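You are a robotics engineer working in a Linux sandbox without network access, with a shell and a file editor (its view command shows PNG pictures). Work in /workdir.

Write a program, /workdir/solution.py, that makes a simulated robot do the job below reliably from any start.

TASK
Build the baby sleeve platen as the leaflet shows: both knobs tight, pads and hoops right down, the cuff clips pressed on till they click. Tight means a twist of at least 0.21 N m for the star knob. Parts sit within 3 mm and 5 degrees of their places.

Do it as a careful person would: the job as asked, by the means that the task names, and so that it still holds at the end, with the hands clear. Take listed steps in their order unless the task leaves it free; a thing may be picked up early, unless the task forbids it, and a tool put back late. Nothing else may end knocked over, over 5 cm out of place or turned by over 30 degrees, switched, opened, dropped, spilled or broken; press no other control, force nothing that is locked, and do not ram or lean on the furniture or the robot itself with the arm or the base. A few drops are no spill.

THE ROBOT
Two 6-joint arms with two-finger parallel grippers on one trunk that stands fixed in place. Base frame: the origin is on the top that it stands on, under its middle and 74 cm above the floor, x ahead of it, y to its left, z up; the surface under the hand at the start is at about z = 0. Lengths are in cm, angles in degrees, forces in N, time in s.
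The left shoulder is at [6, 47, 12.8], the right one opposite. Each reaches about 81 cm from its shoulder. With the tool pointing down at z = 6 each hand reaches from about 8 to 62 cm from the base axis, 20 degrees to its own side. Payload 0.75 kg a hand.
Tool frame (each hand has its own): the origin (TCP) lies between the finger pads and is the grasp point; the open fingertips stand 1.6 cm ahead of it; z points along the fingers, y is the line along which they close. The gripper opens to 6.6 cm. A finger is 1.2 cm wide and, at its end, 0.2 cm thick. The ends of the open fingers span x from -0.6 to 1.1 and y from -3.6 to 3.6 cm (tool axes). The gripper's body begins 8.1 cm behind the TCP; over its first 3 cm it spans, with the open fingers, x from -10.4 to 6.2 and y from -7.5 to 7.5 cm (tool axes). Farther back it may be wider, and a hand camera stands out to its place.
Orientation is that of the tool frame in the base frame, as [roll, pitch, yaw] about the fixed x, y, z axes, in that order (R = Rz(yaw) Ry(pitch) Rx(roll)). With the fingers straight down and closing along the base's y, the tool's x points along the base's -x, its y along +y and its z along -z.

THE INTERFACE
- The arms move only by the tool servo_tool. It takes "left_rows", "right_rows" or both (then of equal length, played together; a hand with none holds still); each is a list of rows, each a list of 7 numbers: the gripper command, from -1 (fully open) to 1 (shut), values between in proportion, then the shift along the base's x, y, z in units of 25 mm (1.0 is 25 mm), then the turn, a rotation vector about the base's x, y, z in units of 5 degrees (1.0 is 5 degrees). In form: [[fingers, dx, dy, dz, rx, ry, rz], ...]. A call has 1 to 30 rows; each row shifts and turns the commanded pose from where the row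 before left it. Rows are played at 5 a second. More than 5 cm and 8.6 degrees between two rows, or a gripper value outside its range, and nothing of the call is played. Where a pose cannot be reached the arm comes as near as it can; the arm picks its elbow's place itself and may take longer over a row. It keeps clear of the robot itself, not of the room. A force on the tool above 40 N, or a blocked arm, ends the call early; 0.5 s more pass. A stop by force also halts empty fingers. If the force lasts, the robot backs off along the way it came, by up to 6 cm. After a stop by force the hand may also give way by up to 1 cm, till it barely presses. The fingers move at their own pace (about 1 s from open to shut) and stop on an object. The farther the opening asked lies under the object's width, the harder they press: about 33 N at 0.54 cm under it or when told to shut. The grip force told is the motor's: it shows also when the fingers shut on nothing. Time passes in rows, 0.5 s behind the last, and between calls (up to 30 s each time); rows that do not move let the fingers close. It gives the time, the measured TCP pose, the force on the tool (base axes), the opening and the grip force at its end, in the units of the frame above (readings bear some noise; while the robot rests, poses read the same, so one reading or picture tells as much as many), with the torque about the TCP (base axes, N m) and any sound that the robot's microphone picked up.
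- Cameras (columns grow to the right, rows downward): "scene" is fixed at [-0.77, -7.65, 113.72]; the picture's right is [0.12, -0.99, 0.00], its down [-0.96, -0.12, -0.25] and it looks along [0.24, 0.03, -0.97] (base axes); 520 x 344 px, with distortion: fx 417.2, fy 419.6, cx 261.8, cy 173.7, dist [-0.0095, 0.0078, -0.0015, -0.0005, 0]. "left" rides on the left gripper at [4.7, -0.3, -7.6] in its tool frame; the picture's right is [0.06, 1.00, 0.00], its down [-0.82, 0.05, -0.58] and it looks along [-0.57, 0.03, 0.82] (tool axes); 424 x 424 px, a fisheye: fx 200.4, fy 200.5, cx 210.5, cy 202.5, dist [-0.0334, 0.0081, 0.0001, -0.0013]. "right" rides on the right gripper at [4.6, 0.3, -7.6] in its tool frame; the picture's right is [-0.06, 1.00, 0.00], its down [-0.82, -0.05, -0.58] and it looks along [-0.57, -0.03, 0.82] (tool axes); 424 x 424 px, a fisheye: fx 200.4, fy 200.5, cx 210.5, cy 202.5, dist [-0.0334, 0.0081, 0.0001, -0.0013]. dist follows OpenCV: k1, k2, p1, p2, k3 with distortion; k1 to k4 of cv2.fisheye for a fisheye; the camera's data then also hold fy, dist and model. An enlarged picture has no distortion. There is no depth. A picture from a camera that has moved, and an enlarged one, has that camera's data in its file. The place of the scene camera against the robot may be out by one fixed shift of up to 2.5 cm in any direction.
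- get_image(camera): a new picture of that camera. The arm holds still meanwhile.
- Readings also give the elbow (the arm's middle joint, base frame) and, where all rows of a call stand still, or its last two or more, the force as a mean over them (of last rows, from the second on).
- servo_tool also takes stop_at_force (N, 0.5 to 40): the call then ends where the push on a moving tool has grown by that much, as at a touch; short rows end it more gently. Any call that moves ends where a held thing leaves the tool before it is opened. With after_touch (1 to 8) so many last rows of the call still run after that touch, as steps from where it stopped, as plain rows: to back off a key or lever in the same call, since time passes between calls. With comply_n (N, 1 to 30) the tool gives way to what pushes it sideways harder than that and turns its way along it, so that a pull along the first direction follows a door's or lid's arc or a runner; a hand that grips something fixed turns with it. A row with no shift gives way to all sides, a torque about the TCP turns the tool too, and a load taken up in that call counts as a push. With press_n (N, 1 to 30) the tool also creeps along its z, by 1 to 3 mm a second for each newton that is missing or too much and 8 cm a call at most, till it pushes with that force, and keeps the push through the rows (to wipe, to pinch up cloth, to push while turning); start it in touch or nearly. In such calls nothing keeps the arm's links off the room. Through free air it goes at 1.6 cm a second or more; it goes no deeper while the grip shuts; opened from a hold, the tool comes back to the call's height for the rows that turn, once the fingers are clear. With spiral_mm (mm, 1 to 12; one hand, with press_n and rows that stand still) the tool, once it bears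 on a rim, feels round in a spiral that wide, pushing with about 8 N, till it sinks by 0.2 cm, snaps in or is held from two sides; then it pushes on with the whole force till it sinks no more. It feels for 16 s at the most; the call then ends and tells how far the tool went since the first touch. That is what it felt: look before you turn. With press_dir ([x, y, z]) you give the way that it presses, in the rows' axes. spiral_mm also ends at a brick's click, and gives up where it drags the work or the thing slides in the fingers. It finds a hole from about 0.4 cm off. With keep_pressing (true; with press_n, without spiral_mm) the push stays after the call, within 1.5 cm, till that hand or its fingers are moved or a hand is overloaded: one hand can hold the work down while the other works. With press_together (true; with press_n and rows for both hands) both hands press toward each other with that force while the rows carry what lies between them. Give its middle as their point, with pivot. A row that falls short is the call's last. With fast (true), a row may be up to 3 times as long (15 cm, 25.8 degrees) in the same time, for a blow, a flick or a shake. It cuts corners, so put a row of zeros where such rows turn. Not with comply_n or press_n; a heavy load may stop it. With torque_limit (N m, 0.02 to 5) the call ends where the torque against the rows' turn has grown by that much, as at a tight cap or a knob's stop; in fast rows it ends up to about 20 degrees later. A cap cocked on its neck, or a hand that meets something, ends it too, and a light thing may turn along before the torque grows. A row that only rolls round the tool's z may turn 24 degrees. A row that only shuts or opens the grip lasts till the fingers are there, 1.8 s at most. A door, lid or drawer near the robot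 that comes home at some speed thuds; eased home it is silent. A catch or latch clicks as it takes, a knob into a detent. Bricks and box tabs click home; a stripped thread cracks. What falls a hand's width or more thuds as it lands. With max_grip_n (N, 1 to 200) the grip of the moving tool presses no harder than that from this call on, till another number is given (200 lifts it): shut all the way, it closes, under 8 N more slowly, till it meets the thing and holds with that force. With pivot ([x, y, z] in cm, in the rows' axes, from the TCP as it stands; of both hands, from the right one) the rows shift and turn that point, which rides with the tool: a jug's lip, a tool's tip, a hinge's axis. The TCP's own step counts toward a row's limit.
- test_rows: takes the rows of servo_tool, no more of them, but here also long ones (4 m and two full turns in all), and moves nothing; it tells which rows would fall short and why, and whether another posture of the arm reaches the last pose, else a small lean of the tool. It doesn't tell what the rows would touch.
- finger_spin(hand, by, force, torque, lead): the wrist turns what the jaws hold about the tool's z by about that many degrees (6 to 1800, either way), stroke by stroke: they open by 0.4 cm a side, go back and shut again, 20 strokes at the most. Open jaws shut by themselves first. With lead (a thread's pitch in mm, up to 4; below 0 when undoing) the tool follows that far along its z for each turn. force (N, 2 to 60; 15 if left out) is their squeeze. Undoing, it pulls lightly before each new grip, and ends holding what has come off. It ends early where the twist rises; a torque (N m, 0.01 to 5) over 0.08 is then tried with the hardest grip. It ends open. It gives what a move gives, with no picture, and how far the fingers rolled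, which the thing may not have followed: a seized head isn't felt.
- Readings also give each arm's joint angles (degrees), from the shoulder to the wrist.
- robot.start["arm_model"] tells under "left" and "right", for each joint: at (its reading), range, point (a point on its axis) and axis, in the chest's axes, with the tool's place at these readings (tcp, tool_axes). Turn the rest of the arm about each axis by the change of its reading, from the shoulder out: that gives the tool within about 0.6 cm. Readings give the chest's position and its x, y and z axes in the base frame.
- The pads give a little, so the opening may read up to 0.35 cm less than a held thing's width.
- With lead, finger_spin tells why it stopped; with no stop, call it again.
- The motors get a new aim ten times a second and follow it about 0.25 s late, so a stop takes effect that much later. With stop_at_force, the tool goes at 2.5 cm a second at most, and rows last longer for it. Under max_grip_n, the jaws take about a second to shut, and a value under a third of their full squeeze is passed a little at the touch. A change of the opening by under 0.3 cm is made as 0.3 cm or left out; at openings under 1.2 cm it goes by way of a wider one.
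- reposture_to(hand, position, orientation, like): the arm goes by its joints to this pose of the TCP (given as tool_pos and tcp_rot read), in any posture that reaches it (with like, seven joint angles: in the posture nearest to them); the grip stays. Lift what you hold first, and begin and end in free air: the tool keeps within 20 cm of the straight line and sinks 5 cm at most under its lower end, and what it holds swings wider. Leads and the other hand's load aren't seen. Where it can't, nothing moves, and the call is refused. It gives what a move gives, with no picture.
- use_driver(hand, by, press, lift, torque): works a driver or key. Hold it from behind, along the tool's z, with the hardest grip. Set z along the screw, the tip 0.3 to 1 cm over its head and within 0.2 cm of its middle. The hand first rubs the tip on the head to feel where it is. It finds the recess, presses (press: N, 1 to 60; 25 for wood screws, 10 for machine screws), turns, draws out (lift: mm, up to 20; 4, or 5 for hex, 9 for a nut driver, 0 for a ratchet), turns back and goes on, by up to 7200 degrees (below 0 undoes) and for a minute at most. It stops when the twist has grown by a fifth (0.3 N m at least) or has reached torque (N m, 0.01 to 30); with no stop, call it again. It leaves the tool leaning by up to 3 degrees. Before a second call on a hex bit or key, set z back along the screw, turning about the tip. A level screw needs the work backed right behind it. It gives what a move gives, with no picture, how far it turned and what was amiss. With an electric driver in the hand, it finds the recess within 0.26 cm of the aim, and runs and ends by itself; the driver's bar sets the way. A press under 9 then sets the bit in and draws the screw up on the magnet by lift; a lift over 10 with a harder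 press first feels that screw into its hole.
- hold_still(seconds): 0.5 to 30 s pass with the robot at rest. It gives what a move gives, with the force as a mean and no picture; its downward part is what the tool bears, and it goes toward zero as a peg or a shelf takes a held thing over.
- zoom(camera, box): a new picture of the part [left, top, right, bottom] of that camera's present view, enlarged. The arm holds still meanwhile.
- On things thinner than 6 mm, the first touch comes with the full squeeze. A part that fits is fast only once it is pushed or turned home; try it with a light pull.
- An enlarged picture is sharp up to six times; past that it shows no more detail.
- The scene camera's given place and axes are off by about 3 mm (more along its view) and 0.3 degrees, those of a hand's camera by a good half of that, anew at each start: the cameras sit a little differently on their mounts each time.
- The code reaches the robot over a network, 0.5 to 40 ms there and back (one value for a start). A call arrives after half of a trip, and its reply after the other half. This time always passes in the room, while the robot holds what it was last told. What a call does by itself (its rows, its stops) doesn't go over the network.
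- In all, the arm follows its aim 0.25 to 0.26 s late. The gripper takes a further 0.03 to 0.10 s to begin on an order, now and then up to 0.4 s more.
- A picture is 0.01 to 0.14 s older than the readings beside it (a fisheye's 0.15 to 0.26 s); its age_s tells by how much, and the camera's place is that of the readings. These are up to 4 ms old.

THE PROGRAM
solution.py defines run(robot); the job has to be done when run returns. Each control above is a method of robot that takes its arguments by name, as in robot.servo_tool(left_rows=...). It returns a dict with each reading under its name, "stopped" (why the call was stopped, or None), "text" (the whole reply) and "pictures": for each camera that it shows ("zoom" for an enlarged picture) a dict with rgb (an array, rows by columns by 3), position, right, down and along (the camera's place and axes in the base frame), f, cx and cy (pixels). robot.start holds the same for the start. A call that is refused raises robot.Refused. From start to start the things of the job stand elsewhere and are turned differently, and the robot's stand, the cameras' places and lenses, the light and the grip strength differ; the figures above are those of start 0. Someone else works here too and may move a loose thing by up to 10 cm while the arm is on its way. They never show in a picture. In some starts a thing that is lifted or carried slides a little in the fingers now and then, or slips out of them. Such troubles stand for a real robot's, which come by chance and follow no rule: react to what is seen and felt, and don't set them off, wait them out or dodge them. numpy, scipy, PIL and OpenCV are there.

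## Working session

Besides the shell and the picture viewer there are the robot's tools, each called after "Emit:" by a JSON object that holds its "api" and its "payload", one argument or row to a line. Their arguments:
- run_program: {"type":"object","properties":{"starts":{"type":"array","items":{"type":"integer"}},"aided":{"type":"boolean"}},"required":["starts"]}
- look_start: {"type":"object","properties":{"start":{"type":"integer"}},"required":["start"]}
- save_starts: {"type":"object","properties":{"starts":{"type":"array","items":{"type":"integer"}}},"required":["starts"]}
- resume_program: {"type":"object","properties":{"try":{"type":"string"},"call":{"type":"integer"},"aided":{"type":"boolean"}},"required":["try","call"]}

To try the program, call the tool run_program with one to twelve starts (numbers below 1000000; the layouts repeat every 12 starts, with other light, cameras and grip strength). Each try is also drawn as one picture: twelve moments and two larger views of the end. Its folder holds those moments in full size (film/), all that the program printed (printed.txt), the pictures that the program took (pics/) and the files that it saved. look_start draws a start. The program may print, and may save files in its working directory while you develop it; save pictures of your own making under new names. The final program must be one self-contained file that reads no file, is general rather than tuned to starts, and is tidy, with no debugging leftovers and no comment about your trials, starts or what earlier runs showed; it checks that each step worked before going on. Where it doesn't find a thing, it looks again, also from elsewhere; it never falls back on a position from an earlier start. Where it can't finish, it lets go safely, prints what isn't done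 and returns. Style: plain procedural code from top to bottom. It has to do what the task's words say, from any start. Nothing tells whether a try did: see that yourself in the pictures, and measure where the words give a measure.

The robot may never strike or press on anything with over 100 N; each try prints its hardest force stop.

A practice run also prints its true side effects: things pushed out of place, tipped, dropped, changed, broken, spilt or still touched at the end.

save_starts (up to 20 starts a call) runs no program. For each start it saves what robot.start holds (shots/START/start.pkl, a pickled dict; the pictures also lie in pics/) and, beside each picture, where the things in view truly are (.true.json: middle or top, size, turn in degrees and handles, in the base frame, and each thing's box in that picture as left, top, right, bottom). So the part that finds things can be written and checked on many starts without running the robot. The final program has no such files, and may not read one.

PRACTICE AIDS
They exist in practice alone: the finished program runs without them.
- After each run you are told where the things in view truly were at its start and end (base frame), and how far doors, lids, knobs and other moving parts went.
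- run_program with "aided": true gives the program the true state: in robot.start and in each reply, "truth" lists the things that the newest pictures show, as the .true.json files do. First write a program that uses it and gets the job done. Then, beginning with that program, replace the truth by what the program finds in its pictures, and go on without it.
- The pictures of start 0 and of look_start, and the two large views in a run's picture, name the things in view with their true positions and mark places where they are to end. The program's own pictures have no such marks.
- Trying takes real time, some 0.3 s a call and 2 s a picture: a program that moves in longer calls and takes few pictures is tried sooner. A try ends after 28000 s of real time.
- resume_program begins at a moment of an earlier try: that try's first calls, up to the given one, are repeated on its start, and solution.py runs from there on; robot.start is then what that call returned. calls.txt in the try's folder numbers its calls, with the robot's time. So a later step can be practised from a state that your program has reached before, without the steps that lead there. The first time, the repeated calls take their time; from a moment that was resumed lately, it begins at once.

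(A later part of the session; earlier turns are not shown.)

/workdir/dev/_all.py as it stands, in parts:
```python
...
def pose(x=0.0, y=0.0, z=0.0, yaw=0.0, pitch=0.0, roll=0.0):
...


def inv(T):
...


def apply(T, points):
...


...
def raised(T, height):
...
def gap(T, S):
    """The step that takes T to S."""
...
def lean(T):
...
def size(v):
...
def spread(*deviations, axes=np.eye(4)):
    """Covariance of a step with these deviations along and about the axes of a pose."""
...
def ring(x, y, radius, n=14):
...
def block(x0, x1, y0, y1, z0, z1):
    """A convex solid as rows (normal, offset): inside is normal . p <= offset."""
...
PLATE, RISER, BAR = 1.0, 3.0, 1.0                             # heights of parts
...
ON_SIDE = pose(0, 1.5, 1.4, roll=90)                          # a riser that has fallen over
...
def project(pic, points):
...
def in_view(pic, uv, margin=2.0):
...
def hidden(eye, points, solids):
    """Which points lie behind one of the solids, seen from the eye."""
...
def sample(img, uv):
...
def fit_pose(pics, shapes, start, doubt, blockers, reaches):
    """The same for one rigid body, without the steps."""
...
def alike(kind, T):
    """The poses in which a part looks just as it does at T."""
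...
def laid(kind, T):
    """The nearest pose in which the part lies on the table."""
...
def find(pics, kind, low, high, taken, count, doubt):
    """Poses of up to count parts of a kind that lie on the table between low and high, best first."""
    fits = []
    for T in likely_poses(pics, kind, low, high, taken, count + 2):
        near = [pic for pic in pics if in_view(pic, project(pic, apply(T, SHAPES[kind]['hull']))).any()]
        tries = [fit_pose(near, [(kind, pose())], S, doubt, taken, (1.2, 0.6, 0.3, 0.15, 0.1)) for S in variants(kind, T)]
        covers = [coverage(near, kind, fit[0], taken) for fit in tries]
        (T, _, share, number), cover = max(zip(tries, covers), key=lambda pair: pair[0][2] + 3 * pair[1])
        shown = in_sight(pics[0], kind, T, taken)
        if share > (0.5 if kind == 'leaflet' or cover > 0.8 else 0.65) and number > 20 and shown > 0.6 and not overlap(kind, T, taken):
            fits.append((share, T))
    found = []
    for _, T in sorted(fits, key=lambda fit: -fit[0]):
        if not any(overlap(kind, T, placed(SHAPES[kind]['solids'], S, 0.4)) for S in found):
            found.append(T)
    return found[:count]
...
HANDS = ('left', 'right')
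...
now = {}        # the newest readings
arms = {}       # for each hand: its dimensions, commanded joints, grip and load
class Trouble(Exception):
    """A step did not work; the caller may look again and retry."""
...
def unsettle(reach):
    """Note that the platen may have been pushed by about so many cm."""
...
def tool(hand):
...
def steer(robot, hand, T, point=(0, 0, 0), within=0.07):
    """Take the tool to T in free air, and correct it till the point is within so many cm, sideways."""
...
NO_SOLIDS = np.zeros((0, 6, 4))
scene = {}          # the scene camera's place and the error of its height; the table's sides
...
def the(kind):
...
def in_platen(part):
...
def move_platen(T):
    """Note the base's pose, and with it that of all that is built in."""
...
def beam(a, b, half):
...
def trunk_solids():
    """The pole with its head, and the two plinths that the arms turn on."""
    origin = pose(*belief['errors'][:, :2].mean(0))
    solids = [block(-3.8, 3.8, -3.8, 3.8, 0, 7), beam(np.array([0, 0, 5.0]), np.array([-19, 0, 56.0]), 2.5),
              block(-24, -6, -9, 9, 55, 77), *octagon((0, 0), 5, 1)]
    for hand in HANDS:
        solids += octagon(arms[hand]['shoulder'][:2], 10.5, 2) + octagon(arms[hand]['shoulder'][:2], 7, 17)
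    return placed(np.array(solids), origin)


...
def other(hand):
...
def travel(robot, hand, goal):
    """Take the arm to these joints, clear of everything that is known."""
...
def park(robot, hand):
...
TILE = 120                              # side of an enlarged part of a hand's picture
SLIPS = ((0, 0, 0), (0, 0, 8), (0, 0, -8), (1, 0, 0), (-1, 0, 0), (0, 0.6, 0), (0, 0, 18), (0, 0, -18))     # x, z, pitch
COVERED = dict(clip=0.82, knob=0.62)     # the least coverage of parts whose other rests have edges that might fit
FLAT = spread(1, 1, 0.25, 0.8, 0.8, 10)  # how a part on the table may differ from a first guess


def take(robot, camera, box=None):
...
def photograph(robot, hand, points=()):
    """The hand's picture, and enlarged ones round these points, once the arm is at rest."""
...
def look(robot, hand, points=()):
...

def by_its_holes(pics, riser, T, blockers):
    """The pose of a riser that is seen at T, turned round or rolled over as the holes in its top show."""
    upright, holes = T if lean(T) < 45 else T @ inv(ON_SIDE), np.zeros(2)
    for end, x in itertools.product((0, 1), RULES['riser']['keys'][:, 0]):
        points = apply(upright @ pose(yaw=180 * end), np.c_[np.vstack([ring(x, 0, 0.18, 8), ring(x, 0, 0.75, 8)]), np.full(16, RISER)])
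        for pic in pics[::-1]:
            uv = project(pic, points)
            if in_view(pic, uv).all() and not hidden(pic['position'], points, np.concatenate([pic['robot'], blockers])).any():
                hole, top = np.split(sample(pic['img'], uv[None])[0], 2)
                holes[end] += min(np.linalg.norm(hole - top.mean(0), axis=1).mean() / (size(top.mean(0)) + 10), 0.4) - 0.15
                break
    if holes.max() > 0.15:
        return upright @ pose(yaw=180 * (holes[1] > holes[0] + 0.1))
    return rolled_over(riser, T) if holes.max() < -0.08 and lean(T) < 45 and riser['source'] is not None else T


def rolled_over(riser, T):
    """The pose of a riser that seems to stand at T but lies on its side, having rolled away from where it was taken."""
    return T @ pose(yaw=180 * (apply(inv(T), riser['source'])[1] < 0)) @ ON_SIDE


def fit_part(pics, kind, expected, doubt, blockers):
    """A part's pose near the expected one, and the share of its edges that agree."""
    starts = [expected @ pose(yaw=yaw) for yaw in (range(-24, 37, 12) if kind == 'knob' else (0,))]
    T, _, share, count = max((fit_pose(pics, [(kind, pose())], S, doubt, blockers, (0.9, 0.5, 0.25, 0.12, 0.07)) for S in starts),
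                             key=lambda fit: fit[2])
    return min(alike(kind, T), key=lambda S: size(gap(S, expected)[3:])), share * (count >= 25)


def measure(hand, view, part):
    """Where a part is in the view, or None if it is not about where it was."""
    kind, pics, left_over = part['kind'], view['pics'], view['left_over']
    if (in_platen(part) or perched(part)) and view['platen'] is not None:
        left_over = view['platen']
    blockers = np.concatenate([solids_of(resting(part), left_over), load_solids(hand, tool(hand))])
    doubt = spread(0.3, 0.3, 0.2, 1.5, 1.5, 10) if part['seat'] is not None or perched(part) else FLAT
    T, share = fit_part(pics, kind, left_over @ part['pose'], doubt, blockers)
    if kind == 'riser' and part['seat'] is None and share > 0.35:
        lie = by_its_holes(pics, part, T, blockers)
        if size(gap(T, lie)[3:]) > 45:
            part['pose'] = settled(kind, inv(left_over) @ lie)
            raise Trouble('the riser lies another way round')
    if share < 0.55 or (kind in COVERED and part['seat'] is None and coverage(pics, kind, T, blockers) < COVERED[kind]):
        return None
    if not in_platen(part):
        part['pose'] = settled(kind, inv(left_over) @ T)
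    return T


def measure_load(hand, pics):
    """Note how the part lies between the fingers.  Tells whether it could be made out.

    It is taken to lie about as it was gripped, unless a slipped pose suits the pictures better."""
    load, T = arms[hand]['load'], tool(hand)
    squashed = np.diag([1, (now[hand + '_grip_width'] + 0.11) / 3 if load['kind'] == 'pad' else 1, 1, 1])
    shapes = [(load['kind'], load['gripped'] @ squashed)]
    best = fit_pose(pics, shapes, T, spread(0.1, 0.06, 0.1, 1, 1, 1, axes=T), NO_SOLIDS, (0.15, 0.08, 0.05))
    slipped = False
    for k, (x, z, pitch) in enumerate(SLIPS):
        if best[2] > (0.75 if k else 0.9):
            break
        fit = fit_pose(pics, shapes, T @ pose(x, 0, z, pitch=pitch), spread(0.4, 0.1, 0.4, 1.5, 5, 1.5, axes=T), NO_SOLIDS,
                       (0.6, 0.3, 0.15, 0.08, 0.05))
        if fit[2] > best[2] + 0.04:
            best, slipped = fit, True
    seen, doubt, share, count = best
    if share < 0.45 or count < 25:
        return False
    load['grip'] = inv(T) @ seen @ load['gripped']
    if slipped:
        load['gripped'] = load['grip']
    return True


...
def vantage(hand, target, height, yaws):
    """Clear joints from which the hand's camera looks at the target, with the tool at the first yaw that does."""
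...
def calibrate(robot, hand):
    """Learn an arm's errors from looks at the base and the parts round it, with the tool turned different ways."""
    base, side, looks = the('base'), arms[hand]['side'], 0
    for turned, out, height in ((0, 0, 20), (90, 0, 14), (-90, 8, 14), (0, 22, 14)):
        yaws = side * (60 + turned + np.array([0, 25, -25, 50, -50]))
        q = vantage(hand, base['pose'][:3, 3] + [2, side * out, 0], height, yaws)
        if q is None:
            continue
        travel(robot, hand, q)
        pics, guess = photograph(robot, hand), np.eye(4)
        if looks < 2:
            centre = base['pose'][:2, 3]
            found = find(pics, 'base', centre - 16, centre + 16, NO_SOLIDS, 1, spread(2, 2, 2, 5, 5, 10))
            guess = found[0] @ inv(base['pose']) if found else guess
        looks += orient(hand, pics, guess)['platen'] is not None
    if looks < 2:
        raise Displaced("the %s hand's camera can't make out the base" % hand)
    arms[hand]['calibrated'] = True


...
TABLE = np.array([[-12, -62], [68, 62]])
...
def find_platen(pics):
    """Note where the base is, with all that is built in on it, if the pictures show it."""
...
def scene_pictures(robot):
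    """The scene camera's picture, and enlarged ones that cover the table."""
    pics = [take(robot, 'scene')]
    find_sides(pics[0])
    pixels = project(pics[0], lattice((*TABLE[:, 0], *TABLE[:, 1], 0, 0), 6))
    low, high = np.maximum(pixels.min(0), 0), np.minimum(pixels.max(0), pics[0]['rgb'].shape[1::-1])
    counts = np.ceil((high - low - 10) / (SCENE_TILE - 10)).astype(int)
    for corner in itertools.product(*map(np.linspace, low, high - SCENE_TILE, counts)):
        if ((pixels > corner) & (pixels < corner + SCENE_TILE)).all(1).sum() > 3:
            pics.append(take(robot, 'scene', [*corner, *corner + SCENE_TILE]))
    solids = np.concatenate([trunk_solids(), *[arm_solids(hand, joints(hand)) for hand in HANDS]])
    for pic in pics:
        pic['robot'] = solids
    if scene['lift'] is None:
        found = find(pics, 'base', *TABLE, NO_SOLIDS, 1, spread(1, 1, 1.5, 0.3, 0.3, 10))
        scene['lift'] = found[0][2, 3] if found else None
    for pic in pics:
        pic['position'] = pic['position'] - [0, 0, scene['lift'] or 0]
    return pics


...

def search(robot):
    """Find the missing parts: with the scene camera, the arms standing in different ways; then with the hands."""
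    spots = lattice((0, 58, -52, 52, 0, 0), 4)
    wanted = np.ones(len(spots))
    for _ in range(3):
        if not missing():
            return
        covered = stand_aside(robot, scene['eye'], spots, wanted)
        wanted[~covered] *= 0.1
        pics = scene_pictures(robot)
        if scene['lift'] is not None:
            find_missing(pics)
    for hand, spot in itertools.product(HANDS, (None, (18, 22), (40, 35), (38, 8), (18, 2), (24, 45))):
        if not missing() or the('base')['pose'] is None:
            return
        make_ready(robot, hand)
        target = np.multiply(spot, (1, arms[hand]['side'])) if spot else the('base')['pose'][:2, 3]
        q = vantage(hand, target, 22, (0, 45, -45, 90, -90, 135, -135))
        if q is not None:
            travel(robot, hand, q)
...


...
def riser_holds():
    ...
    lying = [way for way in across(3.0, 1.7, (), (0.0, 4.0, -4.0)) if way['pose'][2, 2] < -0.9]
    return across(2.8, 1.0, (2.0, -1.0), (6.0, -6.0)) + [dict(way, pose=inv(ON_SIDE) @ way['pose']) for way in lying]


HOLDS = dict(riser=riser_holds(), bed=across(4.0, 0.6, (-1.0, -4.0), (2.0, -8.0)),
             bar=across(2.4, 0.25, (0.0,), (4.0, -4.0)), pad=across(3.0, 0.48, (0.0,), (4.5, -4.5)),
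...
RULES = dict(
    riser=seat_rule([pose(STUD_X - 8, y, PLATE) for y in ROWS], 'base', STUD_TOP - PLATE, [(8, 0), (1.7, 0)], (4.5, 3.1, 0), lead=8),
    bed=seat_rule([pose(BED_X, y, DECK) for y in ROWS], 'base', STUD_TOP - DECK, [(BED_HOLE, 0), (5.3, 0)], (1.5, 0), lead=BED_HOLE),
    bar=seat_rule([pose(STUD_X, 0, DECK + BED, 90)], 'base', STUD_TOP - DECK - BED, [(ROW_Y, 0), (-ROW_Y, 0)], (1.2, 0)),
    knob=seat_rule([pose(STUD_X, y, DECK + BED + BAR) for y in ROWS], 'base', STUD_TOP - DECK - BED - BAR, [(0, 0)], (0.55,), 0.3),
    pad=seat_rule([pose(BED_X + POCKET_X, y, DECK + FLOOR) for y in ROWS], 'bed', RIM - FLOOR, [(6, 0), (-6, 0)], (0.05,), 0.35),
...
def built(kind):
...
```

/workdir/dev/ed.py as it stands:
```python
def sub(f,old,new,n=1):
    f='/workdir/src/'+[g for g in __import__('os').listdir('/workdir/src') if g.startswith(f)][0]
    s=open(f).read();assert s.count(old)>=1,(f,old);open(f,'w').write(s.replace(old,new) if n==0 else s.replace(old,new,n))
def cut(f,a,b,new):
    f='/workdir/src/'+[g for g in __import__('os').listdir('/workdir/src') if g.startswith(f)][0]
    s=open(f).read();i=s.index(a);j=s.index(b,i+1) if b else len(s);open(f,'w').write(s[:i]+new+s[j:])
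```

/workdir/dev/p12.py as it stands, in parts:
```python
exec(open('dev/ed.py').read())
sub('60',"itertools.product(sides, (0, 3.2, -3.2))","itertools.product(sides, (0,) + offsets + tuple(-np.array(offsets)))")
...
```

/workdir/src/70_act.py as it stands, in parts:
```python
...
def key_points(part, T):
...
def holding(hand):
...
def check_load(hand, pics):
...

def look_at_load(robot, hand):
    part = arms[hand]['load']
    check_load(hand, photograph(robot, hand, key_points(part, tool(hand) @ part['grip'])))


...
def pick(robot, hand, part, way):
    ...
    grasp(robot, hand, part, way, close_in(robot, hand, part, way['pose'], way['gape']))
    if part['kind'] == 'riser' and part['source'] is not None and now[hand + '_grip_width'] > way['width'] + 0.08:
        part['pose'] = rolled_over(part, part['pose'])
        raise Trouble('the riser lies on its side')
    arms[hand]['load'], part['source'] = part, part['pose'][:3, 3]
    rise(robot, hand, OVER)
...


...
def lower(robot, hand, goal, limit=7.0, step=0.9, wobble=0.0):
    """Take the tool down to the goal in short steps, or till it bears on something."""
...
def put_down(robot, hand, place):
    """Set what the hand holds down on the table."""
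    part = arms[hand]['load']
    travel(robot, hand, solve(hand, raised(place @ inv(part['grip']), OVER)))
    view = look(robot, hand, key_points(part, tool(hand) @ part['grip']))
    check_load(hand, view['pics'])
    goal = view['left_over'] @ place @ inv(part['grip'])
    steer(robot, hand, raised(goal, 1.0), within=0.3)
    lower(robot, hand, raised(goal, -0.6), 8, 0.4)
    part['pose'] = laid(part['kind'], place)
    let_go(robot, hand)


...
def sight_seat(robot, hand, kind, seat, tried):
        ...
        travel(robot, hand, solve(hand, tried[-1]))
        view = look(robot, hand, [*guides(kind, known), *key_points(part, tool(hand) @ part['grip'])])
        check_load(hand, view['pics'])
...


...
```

```bash
cd /workdir && sed -n '/PLAN riser left 16/,/PLAN riser left 21/p' runs/043_start20/out.txt | grep -e PLAN -e Trying -e TRUE -e state -e holes -e entered -e ' load' -e width -e 'find riser' -e 'measure' | sed -e 's/  */ /g' -e 's/\[ /[/g' | cut -c1-130 | awk '{printf "%s;", $0} /state|Trying|PLAN/{printf "\n"}' | cut -c1-900
```

```text
PLAN riser left 16 True [0.2 -4.5 1. ] 8.0 t 355.6;
 measure riser [-0.03 0.03 0.08 0.08 0.02 0.36] 0.73 180; holes [-0.17 -0.24]; measure riser [-0.04 0.2 -0. 0.26 0.01 -0.01] 0.78 174; holes [0. -0.25]; measure riser [-0.01 0.05 0.01 0.18 0.07 -0.01] 0.87 155; holes [-0.13 -0.13]; width 2.77 24.9; load riser [-0.03 -0.01 -0. 0.05 0.81 -0.06] 0.83 185 ; load riser [0.01 -0.01 0.01 -0.02 0.83 -0.05] 0.88 248 ; load riser [-0.18 -0.01 -0.03 -0.12 0.94 -0.07] 0.88 196 SLIPPED; entered [0.14 0.05 -0.4 ] [-0.2, 2.6, -0.8]; load riser [0.01 0. 0.01 -0.05 0.38 0.12] 0.86 191 ; state [[-0.05, 0.11, 4.56], [-0.05, 0.11, 4.54]] [-0.1 -0.2 0. ];
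 load riser [-0.01 0.01 -0. 0.01 0.56 0.18] 0.88 199 ; state [[-0.06, -0.16, 4.03], [-0.06, -0.13, 3.95]] [0.3 -0.8 -0.3];
 load riser [-0.01 0.01 -0.01 -0.06 0.3 0.18] 0.81 222 ; load riser [-0.01 0. 0. -0.04 0.55 0.17] 0.87 197 ; entered [0.09 0.08 -0.1 ] [0.3, 0.9, -1.1]; load riser [0.03 0.01 0.06 -0.02 4.37 0.34] 0.88 235 SLIPPED; state [[-0.07, 0.05, 5.11], [-0.06, 0.06, 4.71]] [-0. -3.6 -0.1];
 load riser [0.02 -0. -0. -0.01 -0.03 -0.02] 0.87 236 ; load riser [-0.01 -0. 0. -0.07 -0.03 -0.02] 0.89 197 ; entered [0.05 -0.05 -0.19] [-0.2, 1.3, -1.9]; load riser [-0.02 0. 0.08 -0.15 6.77 -0.26] 0.88 187 SLIPPED; state [[0.3, -0.08, 5.38], [0.35, -0.11, 4.65]] [-0.2 -6.6 0.3];
 load riser [-0.01 0. 0. -0.02 0.03 0.01] 0.84 208 ; load riser [-0. 0. 0.01 -0.02 0.07 -0.01] 0.86 221 ; entered [0.1 -0.19 -0.08] [-0.1, 0.5, -1.3]; load riser [-0.02 0. 0.01 0.08 0.06 0.01] 0.9 196 ; state [[-0.28, -0.05, 4.34], [-0.28, -0.05, 4.35]] [0.1 0.1 0. ];
 load riser [0.01 -0. 0.02 0.01 3.13 0.07] 0.86 146 ; state [[0.16, 0.12, 4.4], [0.17, 0.1, 3.97]] [0.2 -3.8 0.2];
 load riser [0.02 0. 0.02 0. 3.15 0.1 ] 0.83 207 ; load riser [0.01 -0. 0.03 0.04 3.38 0.04] 0.85 183 ; entered [0.13 -0.27 0.36] [0.1, -0.9, -0.6]; load riser [-0. -0. 0.01 0.06 3.26 0.04] 0.88 150 ; state [[0.13, 0.08, 4.51], [0.13, 0.11, 4.49]] [-0.1 -0.2 -0.2];
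 load riser [0.11 -0. 0.05 -0.01 7.21 0.1 ] 0.84 141 SLIPPED; state [[0.44, 0.13, 4.49], [0.46, 0.15, 3.99]] [0. -4.5 -0.1];
 load riser [0. 0. 0.02 0.04 0.06 0.02] 0.86 181 ; load riser [0. 0. 0.01 0.2 0.13 -0.04] 0.84 179 ; entered [-0. 0.19 -0.52] [0.2, 2.1, -2.6]; load riser [-0.04 -0. 0. 0. 0.1 -0.02] 0.84 139 ; state [[0.02, -0.08, 4.48], [0.02, -0.08, 4.47]] [-0.1 -0.2 0. ];
 load riser [0.18 0. 0. 0. 8.18 -0.13] 0.87 142 SLIPPED; state [[0.58, -0.12, 5.04], [0.66, -0.15, 4.09]] [-0. -8.7 0.2];
Trying again: the riser won't go onto its seat;
 TRUE bed riser [20.5, 5.5, 7.9] -87.0 9 [5.0, 10.8]; TRUE bed riser [29.9, 3.8, 2.5] -87.0 0 [1.0, 4.0]; load riser [0.02 0. -0. 0.09 0.26 -0.02] 0.88 182 ; load riser [0.01 0. 0.01 -0.08 0.45 -0.01] 0.83 171 ;PLAN riser left 2 True [0.2 -4.5 1. ] 4.7 t 814.0;
 measure riser [-0.05 -0.19 -0.2 -0.08 0.14 -1.01] 0.73 187; holes [-0.24 0.05]; measure riser [0.05 0.02 -0.03 0.05 -0.04 0.03] 0.64 150; holes [-0.24 0.06]; measure riser [0.05 0.02 0.01 0.01 -0.08 0.07] 0.7 154; holes [-0.23 0.15];Trying again: the riser lies another way round;
 TRUE bed riser [20.6, 30.0, 1.5] 29.0 0 [0.0, 3.0]; TRUE bed riser [29.9, 3.8, 2.5] -87.0 0 [1.0, 4.0];PLAN riser left 0 True [0.2 -4.5 1. ] 4.7 t 828.2;
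 measure riser [-0.1 -0.04 -0.09 -0.31 0.55 -0. ] 0.76 195; holes [-0.17 -0.26];Trying again: the riser lies another way round;
 TRUE bed riser [20.6, 30.0, 1.5] 29.0 0 [0.0, 3.0]; TRUE bed riser [29.9, 3.8, 2.5] -87.0 0 [1.0, 4.0];PLAN riser left 56 False [38.9 47.8 0.8] 16.9 t 841.3;
 measure riser [-0.28 -0.08 -1.07 -0.26 -0.15 -0.25] 0.87 192; holes [-0.21 -0.02]; measure riser [0.01 -0.03 0.39 0.96 -0.51 -0.54] 0.82 141; holes [-0.06 -0.04]; measure riser [0.01 -0.01 0.17 -0.16 0.87 0.06] 0.87 138; holes [-0.04 0.04]; width 2.77 25.0; load riser [-0. 0.01 -0.05 -0.04 -0.41 -0.29] 0.81 105 ; load riser [0.02 0.01 -0.04 0.04 -0.54 -0.34] 0.9 119 ;PLAN riser left 14 True [0.2 -4.5 1. ] 5.2 t 876.4;
 measure riser [0.05 0.1 -0.03 -0.01 0.02 1.38] 0.18 45; find riser [40.4 47.7 1.9] 1 148 0.76 194 0.73 0.93; find riser [36.8 49.9 2. ] 1 148 0.68 184 0.71 1.0; find riser [44. 45.5 1.9] 1 -32 0.85 175 0.83 0.7;Trying again: the riser is not where it was;
 TRUE bed riser [40.8, 48.4, 1.4] 148.0 90 [0.0, 2.8]; TRUE bed riser [29.9, 3.8, 2.5] -87.0 0 [1.0, 4.0];PLAN riser left 8 True [0.2 -4.5 1. ] 5.4 t 886.9;
 measure riser [-0.23 0.06 0.61 -0.03 -0.09 -0.08] 0.67 142; holes [-0.23 -0.13];Trying again: the riser lies another way round;
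 TRUE bed riser [40.8, 48.4, 1.4] 148.0 90 [0.0, 2.8]; TRUE bed riser [29.9, 3.8, 2.5] -87.0 0 [1.0, 4.0];PLAN riser left 59 False [38.9 47.8 0.8] 17.8 t 899.4;
 measure riser [-0.13 0.07 -0.26 -0.25 0.59 0.06] 0.77 168; holes [-0.26 -0.23]; measure riser [0.12 -0.06 -0.02 0.24 0.4 -0.34] 0.9 157; holes [-0.26 -0.08]; measure riser [0.06 -0.03 -0.04 0.11 0.21 0.01] 0.93 150; holes [-0.24 -0.1 ]; width 2.96 25.1; load riser [-0.02 0.01 0.03 0.05 0.66 -0.51] 0.9 182 ; load riser [-0.03 0.01 0.03 -0.14 0.89 -0.51] 0.9 184 ;PLAN riser left 7 True [0.2 -4.5 1. ] 5.2 t 942.2;
 measure riser [-0.02 0.01 0.08 -0.04 -0.09 0.14] 0.17 40; find riser [41.8 46.8 1.6] 0 -32 0.92 248 0.87 1.0; find riser [46.2 44.1 1.4] 0 -32 0.59 149 0.8 1.0; find riser [38.6 48.8 1.5] 0 148 0.72 178 0.77 0.9;Trying again: the riser is not where it was;
 TRUE bed riser [41.0, 48.3, 1.5] -31.0 0 [0.0, 3.0]; TRUE bed riser [29.9, 3.8, 2.5] -87.0 0 [1.0, 4.0];PLAN riser left 21 True [0.2 -4.5 1. ] 5.5 t 952.5;
```

```bash
cd /workdir && cat > dev/tries.py <<'EOF'
import sys,glob,re,collections
R=collections.defaultdict(list)
for pat in sys.argv[1:]:
  for f in sorted(glob.glob(f'/workdir/runs/{pat}*/out.txt')):
    for blk in open(f).read().split('\nPLAN ')[1:]:
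        w=blk.split()
        if w[3]!='True': continue
        n=blk.count('entered')
        g=re.search(r'width \S+ (\S+)',blk)
        if n: R[w[0]].append((n,'won' in blk,f.split('/')[3].replace('_start','/'),w[1][0],w[2],g and round(float(g[1]))))
for k,L in R.items():
    print(k,sorted(collections.Counter(n for n,*_ in L).items()),' '.join(f"{r}:{h}{i}g{g}x{n}{'!'*b}" for n,b,r,h,i,g in L if n>1))
print(collections.Counter(int(i)//14 for n,b,r,h,i,g in R['riser']))
EOF
python3 dev/tries.py 036 039 040 043; sed -n '/PLAN riser left 16/,/Trying/p' runs/043_start20/out.txt | grep -v -e rec -e surprise -e orient | sed -e 's/  */ /g' -e 's/\[ /[/g' | sed -n '14,75p'
```

```text
riser [(1, 25), (2, 1), (6, 1)] 040/18:r0g27x2 043/20:l16g25x6!
bed [(1, 17), (2, 8)] 036/3:l1g20x2 039/12:r7g33x2 039/13:l7g33x2 039/16:r11g33x2 040/18:r0g26x2 043/17:l7g33x2 043/20:r9g25x2 043/21:r7g21x2
bar [(1, 12)] 
knob [(1, 22), (2, 2)] 036/3:l20g20x2 039/12:r20g33x2
pad [(1, 21)] 
hoop [(1, 20)] 
clip [(1, 14), (2, 2), (3, 1), (4, 1)] 036/2:l2g33x2 040/19:l0g22x3 040/24:r0g33x2 043/17:r0g33x4
Counter({0: 20, 1: 7})
 load riser [-0.03 -0.01 -0. 0.05 0.81 -0.06] 0.83 185 
 MARK 7 riser held call 282
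 view (array([6. , 0.3]), np.float64(0.06))
 travel left [-62. 15. 91. -5. 60. -149.] ways 1 room 2.8 2.5
 load riser [0.01 -0.01 0.01 -0.02 0.83 -0.05] 0.88 248 
 support 2 [-0.01 0.03 0.02 0.14 -0.05 0. ] 0.9 656 [0.01 0.01 0.01 0.07 0.07 0.06]
 support 1 [0. 0. 0.01 -0.01 0.02 0.01] 0.92 587 [0.01 0.01 0.01 0.07 0.06 0.06]
 steered [-0.04 0.06 -0.01] [-0.1 -0. 0.1]
 load riser [-0.18 -0.01 -0.03 -0.12 0.94 -0.07] 0.88 196 SLIPPED
 support 1 [0.01 0.04 -0.01 0.06 0.03 0.03] 0.72 63 [0.03 0.02 0.03 0.11 0.13 0.11]
 steered [0.03 0.01 0.1 ] [0.1 0.2 0.1]
 entered [0.14 0.05 -0.4 ] [-0.2, 2.6, -0.8]
 lower [0.09 0.07 0.05 0.21 0.28 0.34] [0.5, 0.0, -0.4] None
 load riser [0.01 0. 0.01 -0.05 0.38 0.12] 0.86 191 
 support 1 [0.01 0.03 -0.02 0.02 0.02 0.02] 0.88 57 [0.03 0.02 0.04 0.13 0.16 0.13]
 state [[-0.05, 0.11, 4.56], [-0.05, 0.11, 4.54]] [-0.1 -0.2 0. ]
 lower [-0.12 0.06 0.81 -0.37 0.07 -0.1 ] [0.1, 5.2, 5.1] None
 lower [-0.11 0.08 0.79 -0.57 -0.23 -0.22] [-2.0, 9.2, 13.5] None
 load riser [-0.01 0.01 -0. 0.01 0.56 0.18] 0.88 199 
 support 1 [0.02 0.02 0. -0. 0.01 0.03] 0.91 60 [0.04 0.03 0.04 0.14 0.18 0.15]
 state [[-0.06, -0.16, 4.03], [-0.06, -0.13, 3.95]] [0.3 -0.8 -0.3]
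 view (array([3. , 0.2]), np.float64(0.06))
 travel left [-66. 14. 94. -4. 59. -153.] ways 1 room 2.0 1.4
 load riser [-0.01 0.01 -0.01 -0.06 0.3 0.18] 0.81 222 
 support 2 [0. -0.03 -0.02 -0.21 0.06 -0.02] 0.89 386 [0.01 0.02 0.02 0.15 0.15 0.07]
 support 1 [0.01 -0. 0.02 -0.04 0.08 0.01] 0.92 219 [0.01 0.02 0.03 0.13 0.17 0.07]
 steered [0.04 -0.05 -0.03] [0.2 -0.2 -0.1]
 load riser [-0.01 0. 0. -0.04 0.55 0.17] 0.87 197 
 support 1 [0.03 0.01 0.03 -0. -0.03 -0.01] 0.74 67 [0.03 0.02 0.04 0.14 0.22 0.12]
 steered [0.04 0.12 -0.27] [0.8 0. 0.1]
 entered [0.09 0.08 -0.1 ] [0.3, 0.9, -1.1]
 lower [0.08 0.3 0.04 0.23 0.11 0.11] [0.2, 0.2, -2.0] None
 load riser [0.03 0.01 0.06 -0.02 4.37 0.34] 0.88 235 SLIPPED
 support 1 [0.02 0.04 -0.03 0.02 0.02 0.01] 0.85 53 [0.03 0.02 0.04 0.13 0.23 0.15]
 state [[-0.07, 0.05, 5.11], [-0.06, 0.06, 4.71]] [-0. -3.6 -0.1]
 view (array([6.2, -2.7]), np.float64(0.06))
 travel left [-65. 23. 79. -2. 68. -153.] ways 1 room 1.9 1.3
 load riser [0.02 -0. -0. -0.01 -0.03 -0.02] 0.87 236 
 support 2 [0.01 0.01 0.01 0.01 0.08 -0.1 ] 0.86 624 [0. 0.01 0.01 0.09 0.06 0.04]
 support 1 [0. -0.01 0. -0.06 0.02 0.01] 0.91 558 [0. 0.01 0.01 0.08 0.06 0.04]
 steered [0.07 0.17 -0.04] [0. -0.1 -0. ]
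 load riser [-0.01 -0. 0. -0.07 -0.03 -0.02] 0.89 197 
 support 1 [0.02 0.02 0. 0.06 0.02 0.02] 0.63 44 [0.03 0.02 0.03 0.13 0.13 0.1 ]
 steered [0.04 -0.01 -0.13] [0.1 0.5 0.4]
 entered [0.05 -0.05 -0.19] [-0.2, 1.3, -1.9]
 lower [-0.02 -0.15 0.2 -0.22 -0.13 0.14] [0.0, -0.7, 0.5] None
 lower [-0.12 0.1 -0.13 0.18 0.17 0.09] [0.7, -1.2, -0.3] None
 load riser [-0.02 0. 0.08 -0.15 6.77 -0.26] 0.88 187 SLIPPED
 support 1 [0.01 0.01 -0. -0. 0. 0.01] 0.86 49 [0.03 0.02 0.04 0.14 0.16 0.13]
 state [[0.3, -0.08, 5.38], [0.35, -0.11, 4.65]] [-0.2 -6.6 0.3]
 view (array([3.2, -2.8]), np.float64(0.06))
 travel left [-69. 25. 75. 1. 76. -159.] ways 1 room 1.8 1.2
 load riser [-0.01 0. 0. -0.02 0.03 0.01] 0.84 208 
 support 2 [-0.01 0.01 -0.03 0.19 -0.2 -0.03] 0.83 423 [0.01 0.01 0.02 0.11 0.11 0.06]
 support 1 [0.02 -0.01 0.05 -0.1 -0.03 -0.01] 0.92 263 [0.01 0.01 0.02 0.11 0.11 0.06]
 steered [-0.07 0.07 -0.1 ] [0. -0. -0.]
 load riser [-0. 0. 0.01 -0.02 0.07 -0.01] 0.86 221 
 support 1 [-0. 0.02 -0.01 0.04 0.03 0.01] 0.7 37 [0.03 0.02 0.04 0.15 0.18 0.12]
 steered [0.01 0.12 -0.15] [0.6 -0.3 -0.1]
 entered [0.1 -0.19 -0.08] [-0.1, 0.5, -1.3]
 lower [-0.15 -0.1 0.08 -0.14 0.21 0.16] [-0.2, 0.4, -1.7] None
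 lower [-0.06 0.07 -0.11 0.06 0.01 0.07] [0.1, -1.2, -0.2] None
```

```bash
cd /workdir && grep -n -B2 "holes" runs/043_start20/out.txt | grep -e rec -e holes | sed -e 's/^[0-9]*[-:] *//' -e 's/ t=.*//' | paste - - | tr '\n' ' '; grep -h holes runs/04[03]*/out.txt | awk '{gsub(/[][]/," "); a=$2;b=$3; m=a>b?a:b; printf "%.1f\n", m}' | sort -n | uniq -c | tr '\n' ' '
```

```text
[rec 50	holes [ 0.5  -0.13] [rec 53	holes [ 0.5  -0.13] [rec 56	holes [ 0.5  -0.13] [rec 82	holes [-0.17 -0.24] [rec 85	holes [ 0.   -0.25] [rec 88	holes [-0.13 -0.13] [rec 158	holes [-0.24  0.05] [rec 161	holes [-0.24  0.06] [rec 164	holes [-0.23  0.15] [rec 167	holes [-0.17 -0.26] [rec 170	holes [-0.21 -0.02] [rec 173	holes [-0.06 -0.04] [rec 176	holes [-0.04  0.04] [rec 186	holes [-0.23 -0.13] [rec 189	holes [-0.26 -0.23] [rec 192	holes [-0.26 -0.08] [rec 195	holes [-0.24 -0.1 ] [rec 205	holes [ 0.5  -0.25] [rec 208	holes [ 0.5  -0.23] [rec 211	holes [ 0.5  -0.12]       3 -0.2       6 -0.1       2 -0.0       4 0.0       3 0.1       5 0.2      27 0.5 
```

```bash
cd /workdir && python3 dev/v.py 043_start20 s0.9 c4 82:1 85:1 88:1 161:1 164:1 167:1 164:0 167:0
```

```text
(no output)
```

View /workdir/m.png

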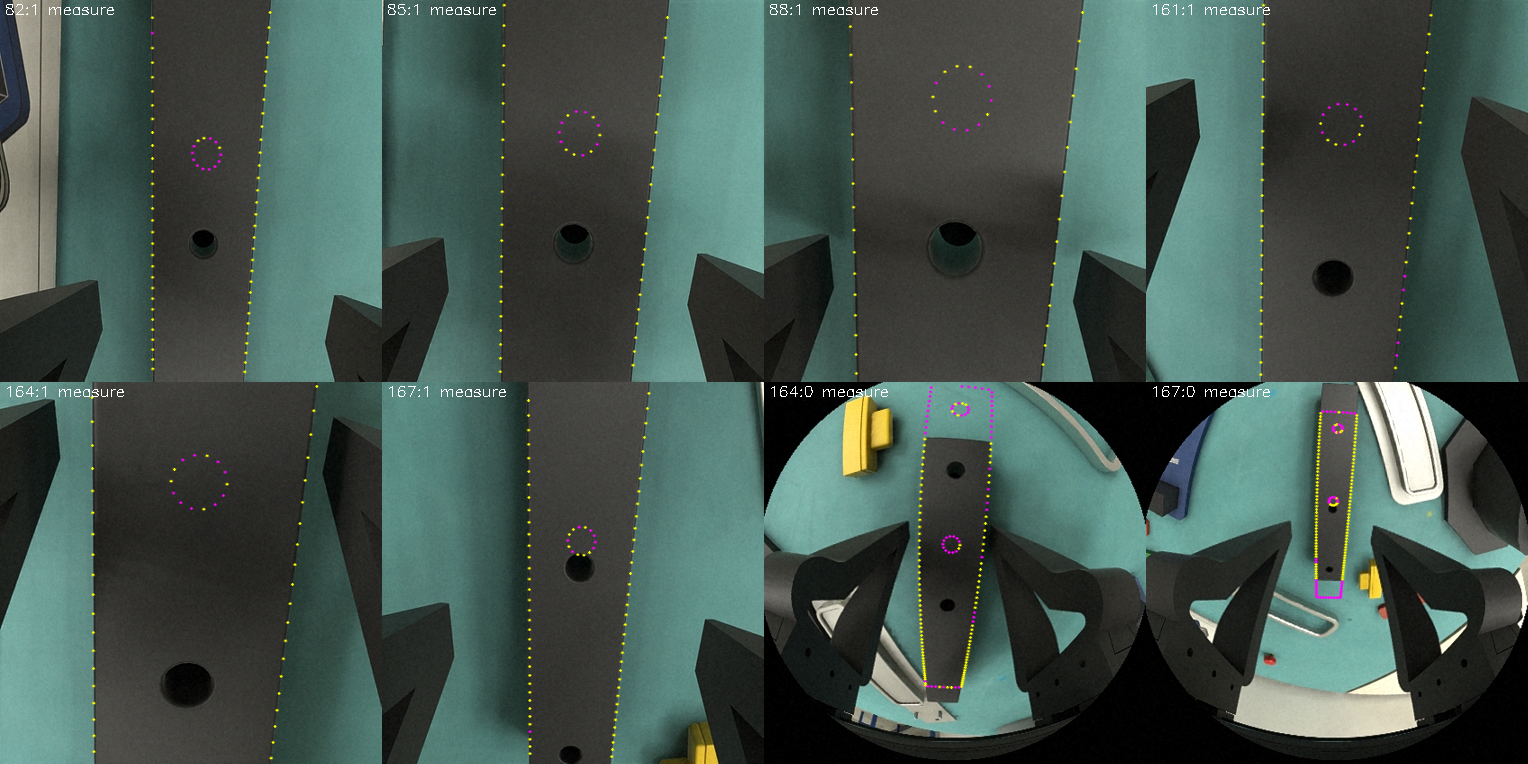

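```bash
cd /workdir && grep "find riser" runs/043_start20/out.txt | head -8; sed -n '/PLAN riser left rake/,/PLAN bed right 41/p' runs/043_start22/out.txt | grep -e PLAN -e Trying -e TRUE -e raked -e 'closed in' -e 'find bed' -e 'find riser' -e steered -e REMARK| sed -e 's/  */ /g' -e 's/\[ /[/g' | cut -c1-130 | awk '{printf "%s;", $0} /Trying|PLAN/{printf "\n"}' | cut -c1-1100;  for f in runs/0{3[5-9],4}*/out.txt; do awk -v f=$f '/^PLAN/{k=$2;h=$4;n=0} /^  width/{g=$3} /^  load/{if(k!="knob"&&k!="clip"&&k!="bed"&&n++<2){gsub(/[][]/," "); x=int(h/14); if(x>=(k=="riser"?2:1)) printf "%s x%d p%d g%d %s %s | ", k,x,h%7,g,$7,$9}}' $f; done
```

```text
  find riser [ 28.4 -22.3   1.4] 0 -63 0.97 470 0.93 1.0
  find riser [ 30.6 -26.6   1.5] 0 117 0.66 309 0.67 1.0
  find riser [ 26.4 -18.5   1.5] 0 117 0.67 288 0.63 1.0
  find riser [49.4 18.8  1.3] 2 -82 0.74 268 0.81 0.75
  find riser [40.4 47.7  1.9] 1 148 0.76 194 0.73 0.93
  find riser [36.8 49.9  2. ] 1 148 0.68 184 0.71 1.0
  find riser [44.  45.5  1.9] 1 -32 0.85 175 0.83 0.7
  find riser [41.8 46.8  1.6] 0 -32 0.92 248 0.87 1.0
PLAN riser left rake None [14.3 20.2 0. ] 4.5 t 141.4;
 steered [0.08 -0.07 -0.01] [-0.1 -0. 0.1]; steered [0.2 0.03 -0.12] [-0.2 0.7 -0.1]; find riser [13.4 22.4 1.5] 0 87 0.88 98 0.67 0.51; find riser [13.2 17.4 1.5] 0 -93 0.93 96 0.65 0.49; find riser [24.6 22. 1.5] 0 98 0.2 25 0.36 0.81;Trying again: the riser is not where it was;
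 TRUE bed riser [12.5, 18.7, 1.5] 87.0 0 [0.0, 3.0]; TRUE bed riser [18.8, -25.1, 1.5] -71.0 0 [0.0, 3.0]; find riser [13.1 20.2 1.5] 2 88 0.89 750 0.89 1.0; find riser [13.3 23.2 1.6] 2 88 0.62 502 0.77 1.0; find riser [13. 16.3 1.6] 2 -92 0.59 500 0.75 1.0;PLAN bed right rake None [8.5 -22. 0. ] 15.1 t 170.8;
 steered [-0.07 -0.07 0.09] [0.1 0.2 0.2]; steered [-0.06 -0.04 0.05] [0.1 0. 0. ]; closed in [-0.1 -0.13 -0.13 0.66 -1.28 -0.52]; raked [-0.06 -0.17 -0.01 0.06 0.21 -0.25] [-1.4, -1.4, 1.1] 6.59; raked [0.13 0.3 0.23 0.79 -0.11 -0.37] [-2.4, 2.2, -1.1] 6.59; raked [-0.03 0.13 0.33 0.71 0.16 -0.03] [-2.8, 2.7, 4.4] 6.59; raked [-0.54 0.04 0.26 -0.16 1.35 0.09] [-4.0, 2.0, 10.4] 6.59; raked [-0.04 0.17 0.37 0.71 0.27 -0.56] [-3.1, -0.4, 6.8] 6.59; raked [-0.23 0.31 0.33 0.51 0.93 -0.55] [-4.0, -1.0, 12.0] 6.59; raked [-0.2 0.32 0.31 0.35 1.02 -0.82] [-4.4, -3.3, 10.5] 6.59; find bed [7.3 -21. 0.3] 1 68 0.91 1425 0.91 1.0; find bed [9.6 -15.1 0.6] 1 68 0.47 728 0.76 1.0; find bed [4.9 -27.1 0.6] 1 -112 0.62 831 0.66 0.89;PLAN bed right rake None [8.9 -21.3 0. ] 17.1 t 210.6;
 steered [0.07 0.07 -0.02] [-0.1 0.1 -0.4]; steered [0.01 0.05 -0.11] [0.4 -0.3 0.1]; closed in [0.1 0.18 -0.25 -1.06 -0.04 -0.73]; raked [-0.09 0.09 0. -0.09 0.15 -0.13] [-0.3, 3.4, 1.1] 6.59; raked [-0.25 -0.27 0.09 -0.03 0.18 0.93] [-1.5, 4.8, 2.0] 6.59; raked [-0.3 -0.27 0.05 -0.2 0.09 1.19] [-2.4, 1.9, 6.3] 6.59; raked [-0.26 -0.18 0.02 -0.17 0.4 0.74] [-5.5, -7.4, 14.7] 6.53; find bed [8.6 -21.5 0.3] 1 67 0.91 1369 0.94 1.0; find bed [6.1 -27.5 0.5] 1 -113 0.62 780 0.73 0.87; find bed [11.6 -15.6 0.8] 0 64 0.39 556 0.73 0.97;PLAN bed right rake None [10.2 -21.9 0. ] 16.2 t 243.6;
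 steered [-0.03 -0.04 0.06] [-0.2 -0.1 -0.3]; steered [0.02 0.03 0.13] [0.5 -0.1 0.3]; closed in [0.11 0.16 0.08 -0.16 -0.08 0.08]; raked [0.01 0.03 0.13 0.11 -0.08 -0.47] [-0.1, 3.8, 1.0] 6.58; raked [-0.56 -0.04 0.1 -0.14 0.75 0.84] [-2.8, 3.2, 11.0] 6.58; raked [-0.14 -0.16 0.14 0.21 0.14 0.39] [-2.5, 2.5, 4.5] 6.59; raked [-0.11 -0.08 0.07 0.02 0.35 0.05] [-2.5, -1.7, 9.8] 6.59; find bed [10. -22.1 0.4] 1 64 0.91 1247 0.95 0.97; find bed [7.2 -27.8 0.5] 1 -116 0.62 737 0.77 0.86; find bed [12.7 -16.4 0.5] 1 64 0.49 625 0.74 0.96;PLAN riser right 7 True [0.2 4.5 1. ] 3.2 t 275.6;
 steered [0.07 0.06 0.14] [0.2 -0.2 -0.3]; steered [-0.05 0.01 -0. ] [0.1 -0.1 -0. ]; closed in [-0.21 0.68 -0.03 0.63 0.26 -0.17];Trying again: the hand can't get to the riser;
 TRUE bed riser [12.5, 18.7, 1.5] 87.0 0 [0.0, 3.0]; TRUE bed riser [19.5, -25.4, 1.5] -76.0 0 [0.0, 3.0];PLAN bed right 41 False [30. -45. 0.] 23.6 t 303.0;
bar x1 p3 g22 -0.03 0.98 | bar x1 p3 g22 -0.18 0.92 | pad x1 p0 g32 -0.66 0.98 | pad x1 p0 g32 -0.62 0.98 | riser x5 p4 g32 0.21 0.99 | riser x5 p4 g32 0.36 0.83 | riser x4 p3 g34 -0.41 1.0 | riser x4 p3 g34 -0.51 0.99 | riser x5 p4 g33 -0.04 1.0 | riser x5 p4 g33 -0.22 0.93 | riser x4 p3 g32 0.04 1.0 | riser x4 p3 g32 -0.2 0.97 | riser x4 p0 g25 -0.41 0.81 | riser x4 p0 g25 -0.54 0.9 | riser x4 p3 g25 0.66 0.9 | riser x4 p3 g25 0.89 0.9 | pad x1 p0 g33 -0.45 0.98 | pad x1 p0 g33 -0.44 0.98 | 
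```

```bash
cd /workdir && cat > /tmp/e2.py <<'EOF'
exec(open('dev/ed.py').read())
# head
sub('40','''beam(np.array([0, 0, 5.0]), np.array([-19, 0, 56.0]), 2.5),
              block(-24, -6, -9, 9, 55, 77),''','''beam(np.array([0, 0, 5.0]), np.array([-16, 0, 56.0]), 2.5),
              block(-18, -10, -6, 6, 60, 74),''')
# find ranking
sub('20','fits.append((share, T))','fits.append((share * number, T))')
# fit_part
cut('50','def by_its_holes','def measure(hand','''def by_its_holes(pics, riser, T, blockers):
    """The pose of a riser that is seen at T, turned round or rolled over as the holes in its top show; or None."""
    upright, holes = T if lean(T) < 45 else T @ inv(ON_SIDE), np.zeros(2)
    for end, x in itertools.product((0, 1), RULES['riser']['keys'][:, 0]):
        rings = np.c_[np.vstack([ring(x, 0, 0.18, 8), ring(x, 0, 0.75, 8)]), np.full(16, RISER)]
        points = apply(upright @ pose(yaw=180 * end), rings)
        for pic in pics[::-1]:
            uv = project(pic, points)
            if in_view(pic, uv).all() and not hidden(pic['position'], points, np.concatenate([pic['robot'], blockers])).any():
                hole, top = np.split(sample(pic['img'], uv[None])[0], 2)
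                holes[end] += min(np.linalg.norm(hole - top.mean(0), axis=1).mean() / (size(top.mean(0)) + 10), 0.4) - 0.15
                break
    print('  holes', holes.round(2))  # dev
    if holes.max() > 0.15:
        return upright @ pose(yaw=180 * (holes[1] > holes[0] + 0.1))
    if lean(T) > 45 or holes.max() > -0.08:
        return T
    return None if riser['source'] is None else rolled_over(riser, T)


def rolled_over(riser, T):
    """The pose of a riser that seems to stand at T but lies on its side, having rolled away from where it was taken."""
    return T @ pose(yaw=180 * (apply(inv(T), riser['source'])[1] < 0)) @ ON_SIDE


def fit_part(pics, kind, expected, doubt, blockers, slides=(0,)):
    """A part's pose near the expected one, or slid so far along its length; and the share of its edges that agree."""
    starts = [pose(yaw=yaw) for yaw in range(-24, 37, 12)] if kind == 'knob' else [pose(slide) for slide in slides]
    fits = [fit_pose(pics, [(kind, pose())], expected @ S, doubt, blockers, (0.9, 0.5, 0.25, 0.12, 0.07)) for S in starts]
    T, _, share, count = max(fits, key=lambda fit: fit[2] - 0.02 * size(gap(expected, fit[0])[:3]))
    print('  measure', kind, gap(expected, T).round(2), round(share, 2), count, [round(fit[2], 2) for fit in fits])  # dev
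    return min(alike(kind, T), key=lambda S: size(gap(S, expected)[3:])), share * (count >= 25)


''')
sub('50','''    T, share = fit_part(pics, kind, left_over @ part['pose'], doubt, blockers)
''','''    slides = (0,) if in_platen(part) or kind == 'clip' else (0, 1.5, -1.5, 3, -3)
    T, share = fit_part(pics, kind, left_over @ part['pose'], doubt, blockers, slides)
''')
sub('50','''        if size(gap(T, lie)[3:]) > 45:
''','''        if lie is None:
            return None
        if size(gap(T, lie)[3:]) > 45:
''')
sub('70','''    if part['kind'] == 'riser' and part['source'] is not None and now[hand + '_grip_width'] > way['width'] + 0.08:
        part['pose'] = rolled_over(part, part['pose'])
        raise Trouble('the riser lies on its side')
''','''    if part['kind'] == 'riser' and part['source'] is not None and abs(now[hand + '_grip_width'] + 0.03 - way['width']) > 0.11:
        part['pose'] = rolled_over(part, part['pose']) if way['width'] < RISER else part['pose'] @ inv(ON_SIDE)
        raise Trouble('the riser lies another way round')
''')
sub('60','(2.0, -1.0), (6.0, -6.0))','(2.0, -1.0), (4.5, -4.5))')
sub('60','(-1.0, -4.0), (2.0, -8.0))','(-1.0, -4.0), (0.3, -5.0))')
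# slips
sub('50','''SLIPS = ((0, 0, 0), (0, 0, 8), (0, 0, -8), (1, 0, 0), (-1, 0, 0), (0, 0.6, 0), (0, 0, 18), (0, 0, -18))     # x, z, pitch
''','''SLIPS = [pose(), pose(1), pose(-1), pose(z=0.6),        # how a held part may have slid or tipped between the fingertips
         *[pose(0.36, 0, 1.2, pitch=way * pitch) @ pose(-0.36, 0, -1.2) for pitch in (7, 14, 22, 30, 40, 50) for way in (1, -1)]]
''')
sub('50','''    for k, (x, z, pitch) in enumerate(SLIPS):''','''    for k, slip in enumerate(SLIPS):''')
sub('50','''T @ pose(x, 0, z, pitch=pitch), spread''','''T @ slip, spread''')
# lift by other kinds
sub('50','''    if scene['lift'] is None:
        found = find(pics, 'base', *TABLE, NO_SOLIDS, 1, spread(1, 1, 1.5, 0.3, 0.3, 10))
        scene['lift'] = found[0][2, 3] if found else None
''','''    for kind in ('base', 'bed', 'hoop'):
        if scene['lift'] is None:
            found = find(pics, kind, *TABLE, NO_SOLIDS, 1, spread(1, 1, 1.5, 0.3, 0.3, 10))
            scene['lift'] = found[0][2, 3] if found else None
''')
sub('50','''def search(robot):''','''def spot_base(robot, hand):
    """Look for the base with a hand's camera, whose errors may still be unknown."""
    park(robot, other(hand))
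    q = vantage(hand, (24, 0), 24, arms[hand]['side'] * np.array([60, 30, 90]))
    if q is not None:
        travel(robot, hand, q)
        pics = photograph(robot, hand)
        unsettle(1.5)
        if built('riser'):
            return find_platen(pics)
        for T in find(pics, 'base', *TABLE, NO_SOLIDS, 1, ROUGH):
            move_platen(laid('base', T))


def search(robot):''')
sub('50','''    for hand, spot in itertools.product(HANDS, (None,''','''    for hand in HANDS:
        if the('base')['pose'] is None:
            spot_base(robot, hand)
    for hand, spot in itertools.product(HANDS, (None,''')
sub('50','''NO_SOLIDS, 1, spread(2, 2, 2, 5, 5, 10))''','''NO_SOLIDS, 1, ROUGH)''')
sub('50','''from a first guess
''','''from a first guess
ROUGH = spread(2, 2, 2, 5, 5, 10)       # the same for a hand whose errors are not yet known
''')
# blind put-down
sub('70','''def look_at_load(robot, hand):
    part = arms[hand]['load']
    check_load(hand, photograph(robot, hand, key_points(part, tool(hand) @ part['grip'])))
''','''def load_points(hand):
    part = arms[hand]['load']
    return key_points(part, tool(hand) @ part['grip'])
''')
sub('70','''    look_at_load(robot, hand)
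''','''    check_load(hand, photograph(robot, hand, load_points(hand)))
''')
sub('70','''*key_points(part, tool(hand) @ part['grip'])]''','''*load_points(hand)]''',0)
sub('70','''    """Set what the hand holds down on the table."""''','''    """Set what the hand holds down on the table.  If it can't be made out first, it has to be looked for afterwards."""''')
sub('70','''    view = look(robot, hand, key_points(part, tool(hand) @ part['grip']))
    check_load(hand, view['pics'])
    goal = view['left_over'] @ place @ inv(part['grip'])
    steer(robot, hand, raised(goal, 1.0), within=0.3)
    lower(robot, hand, raised(goal, -0.6), 8, 0.4)
    part['pose'] = laid(part['kind'], place)
''','''    view = look(robot, hand, load_points(hand))
    seen = holding(hand) and measure_load(hand, view['pics'])
    goal = view['left_over'] @ place @ inv(part['grip'] if seen else part['as taken'])
    if size(gap(goal, tool(hand))[3:]) > 8:
        seen, goal = False, view['left_over'] @ place @ inv(part['as taken'])
    if holding(hand):
        steer(robot, hand, raised(goal, 1.0), within=0.3)
        lower(robot, hand, raised(goal, -0.6), 8, 0.4)
    part['pose'] = laid(part['kind'], place) if seen and holding(hand) else None
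''')
EOF
echo; sed -n '/^def put_down/,/^# ---/p' src/70_act.py
```

```text
def put_down(robot, hand, place):
    """Set what the hand holds down on the table."""
    part = arms[hand]['load']
    travel(robot, hand, solve(hand, raised(place @ inv(part['grip']), OVER)))
    view = look(robot, hand, key_points(part, tool(hand) @ part['grip']))
    check_load(hand, view['pics'])
    goal = view['left_over'] @ place @ inv(part['grip'])
    steer(robot, hand, raised(goal, 1.0), within=0.3)
    lower(robot, hand, raised(goal, -0.6), 8, 0.4)
    part['pose'] = laid(part['kind'], place)
    let_go(robot, hand)


# ---------------------------------------------------------------- building in
```

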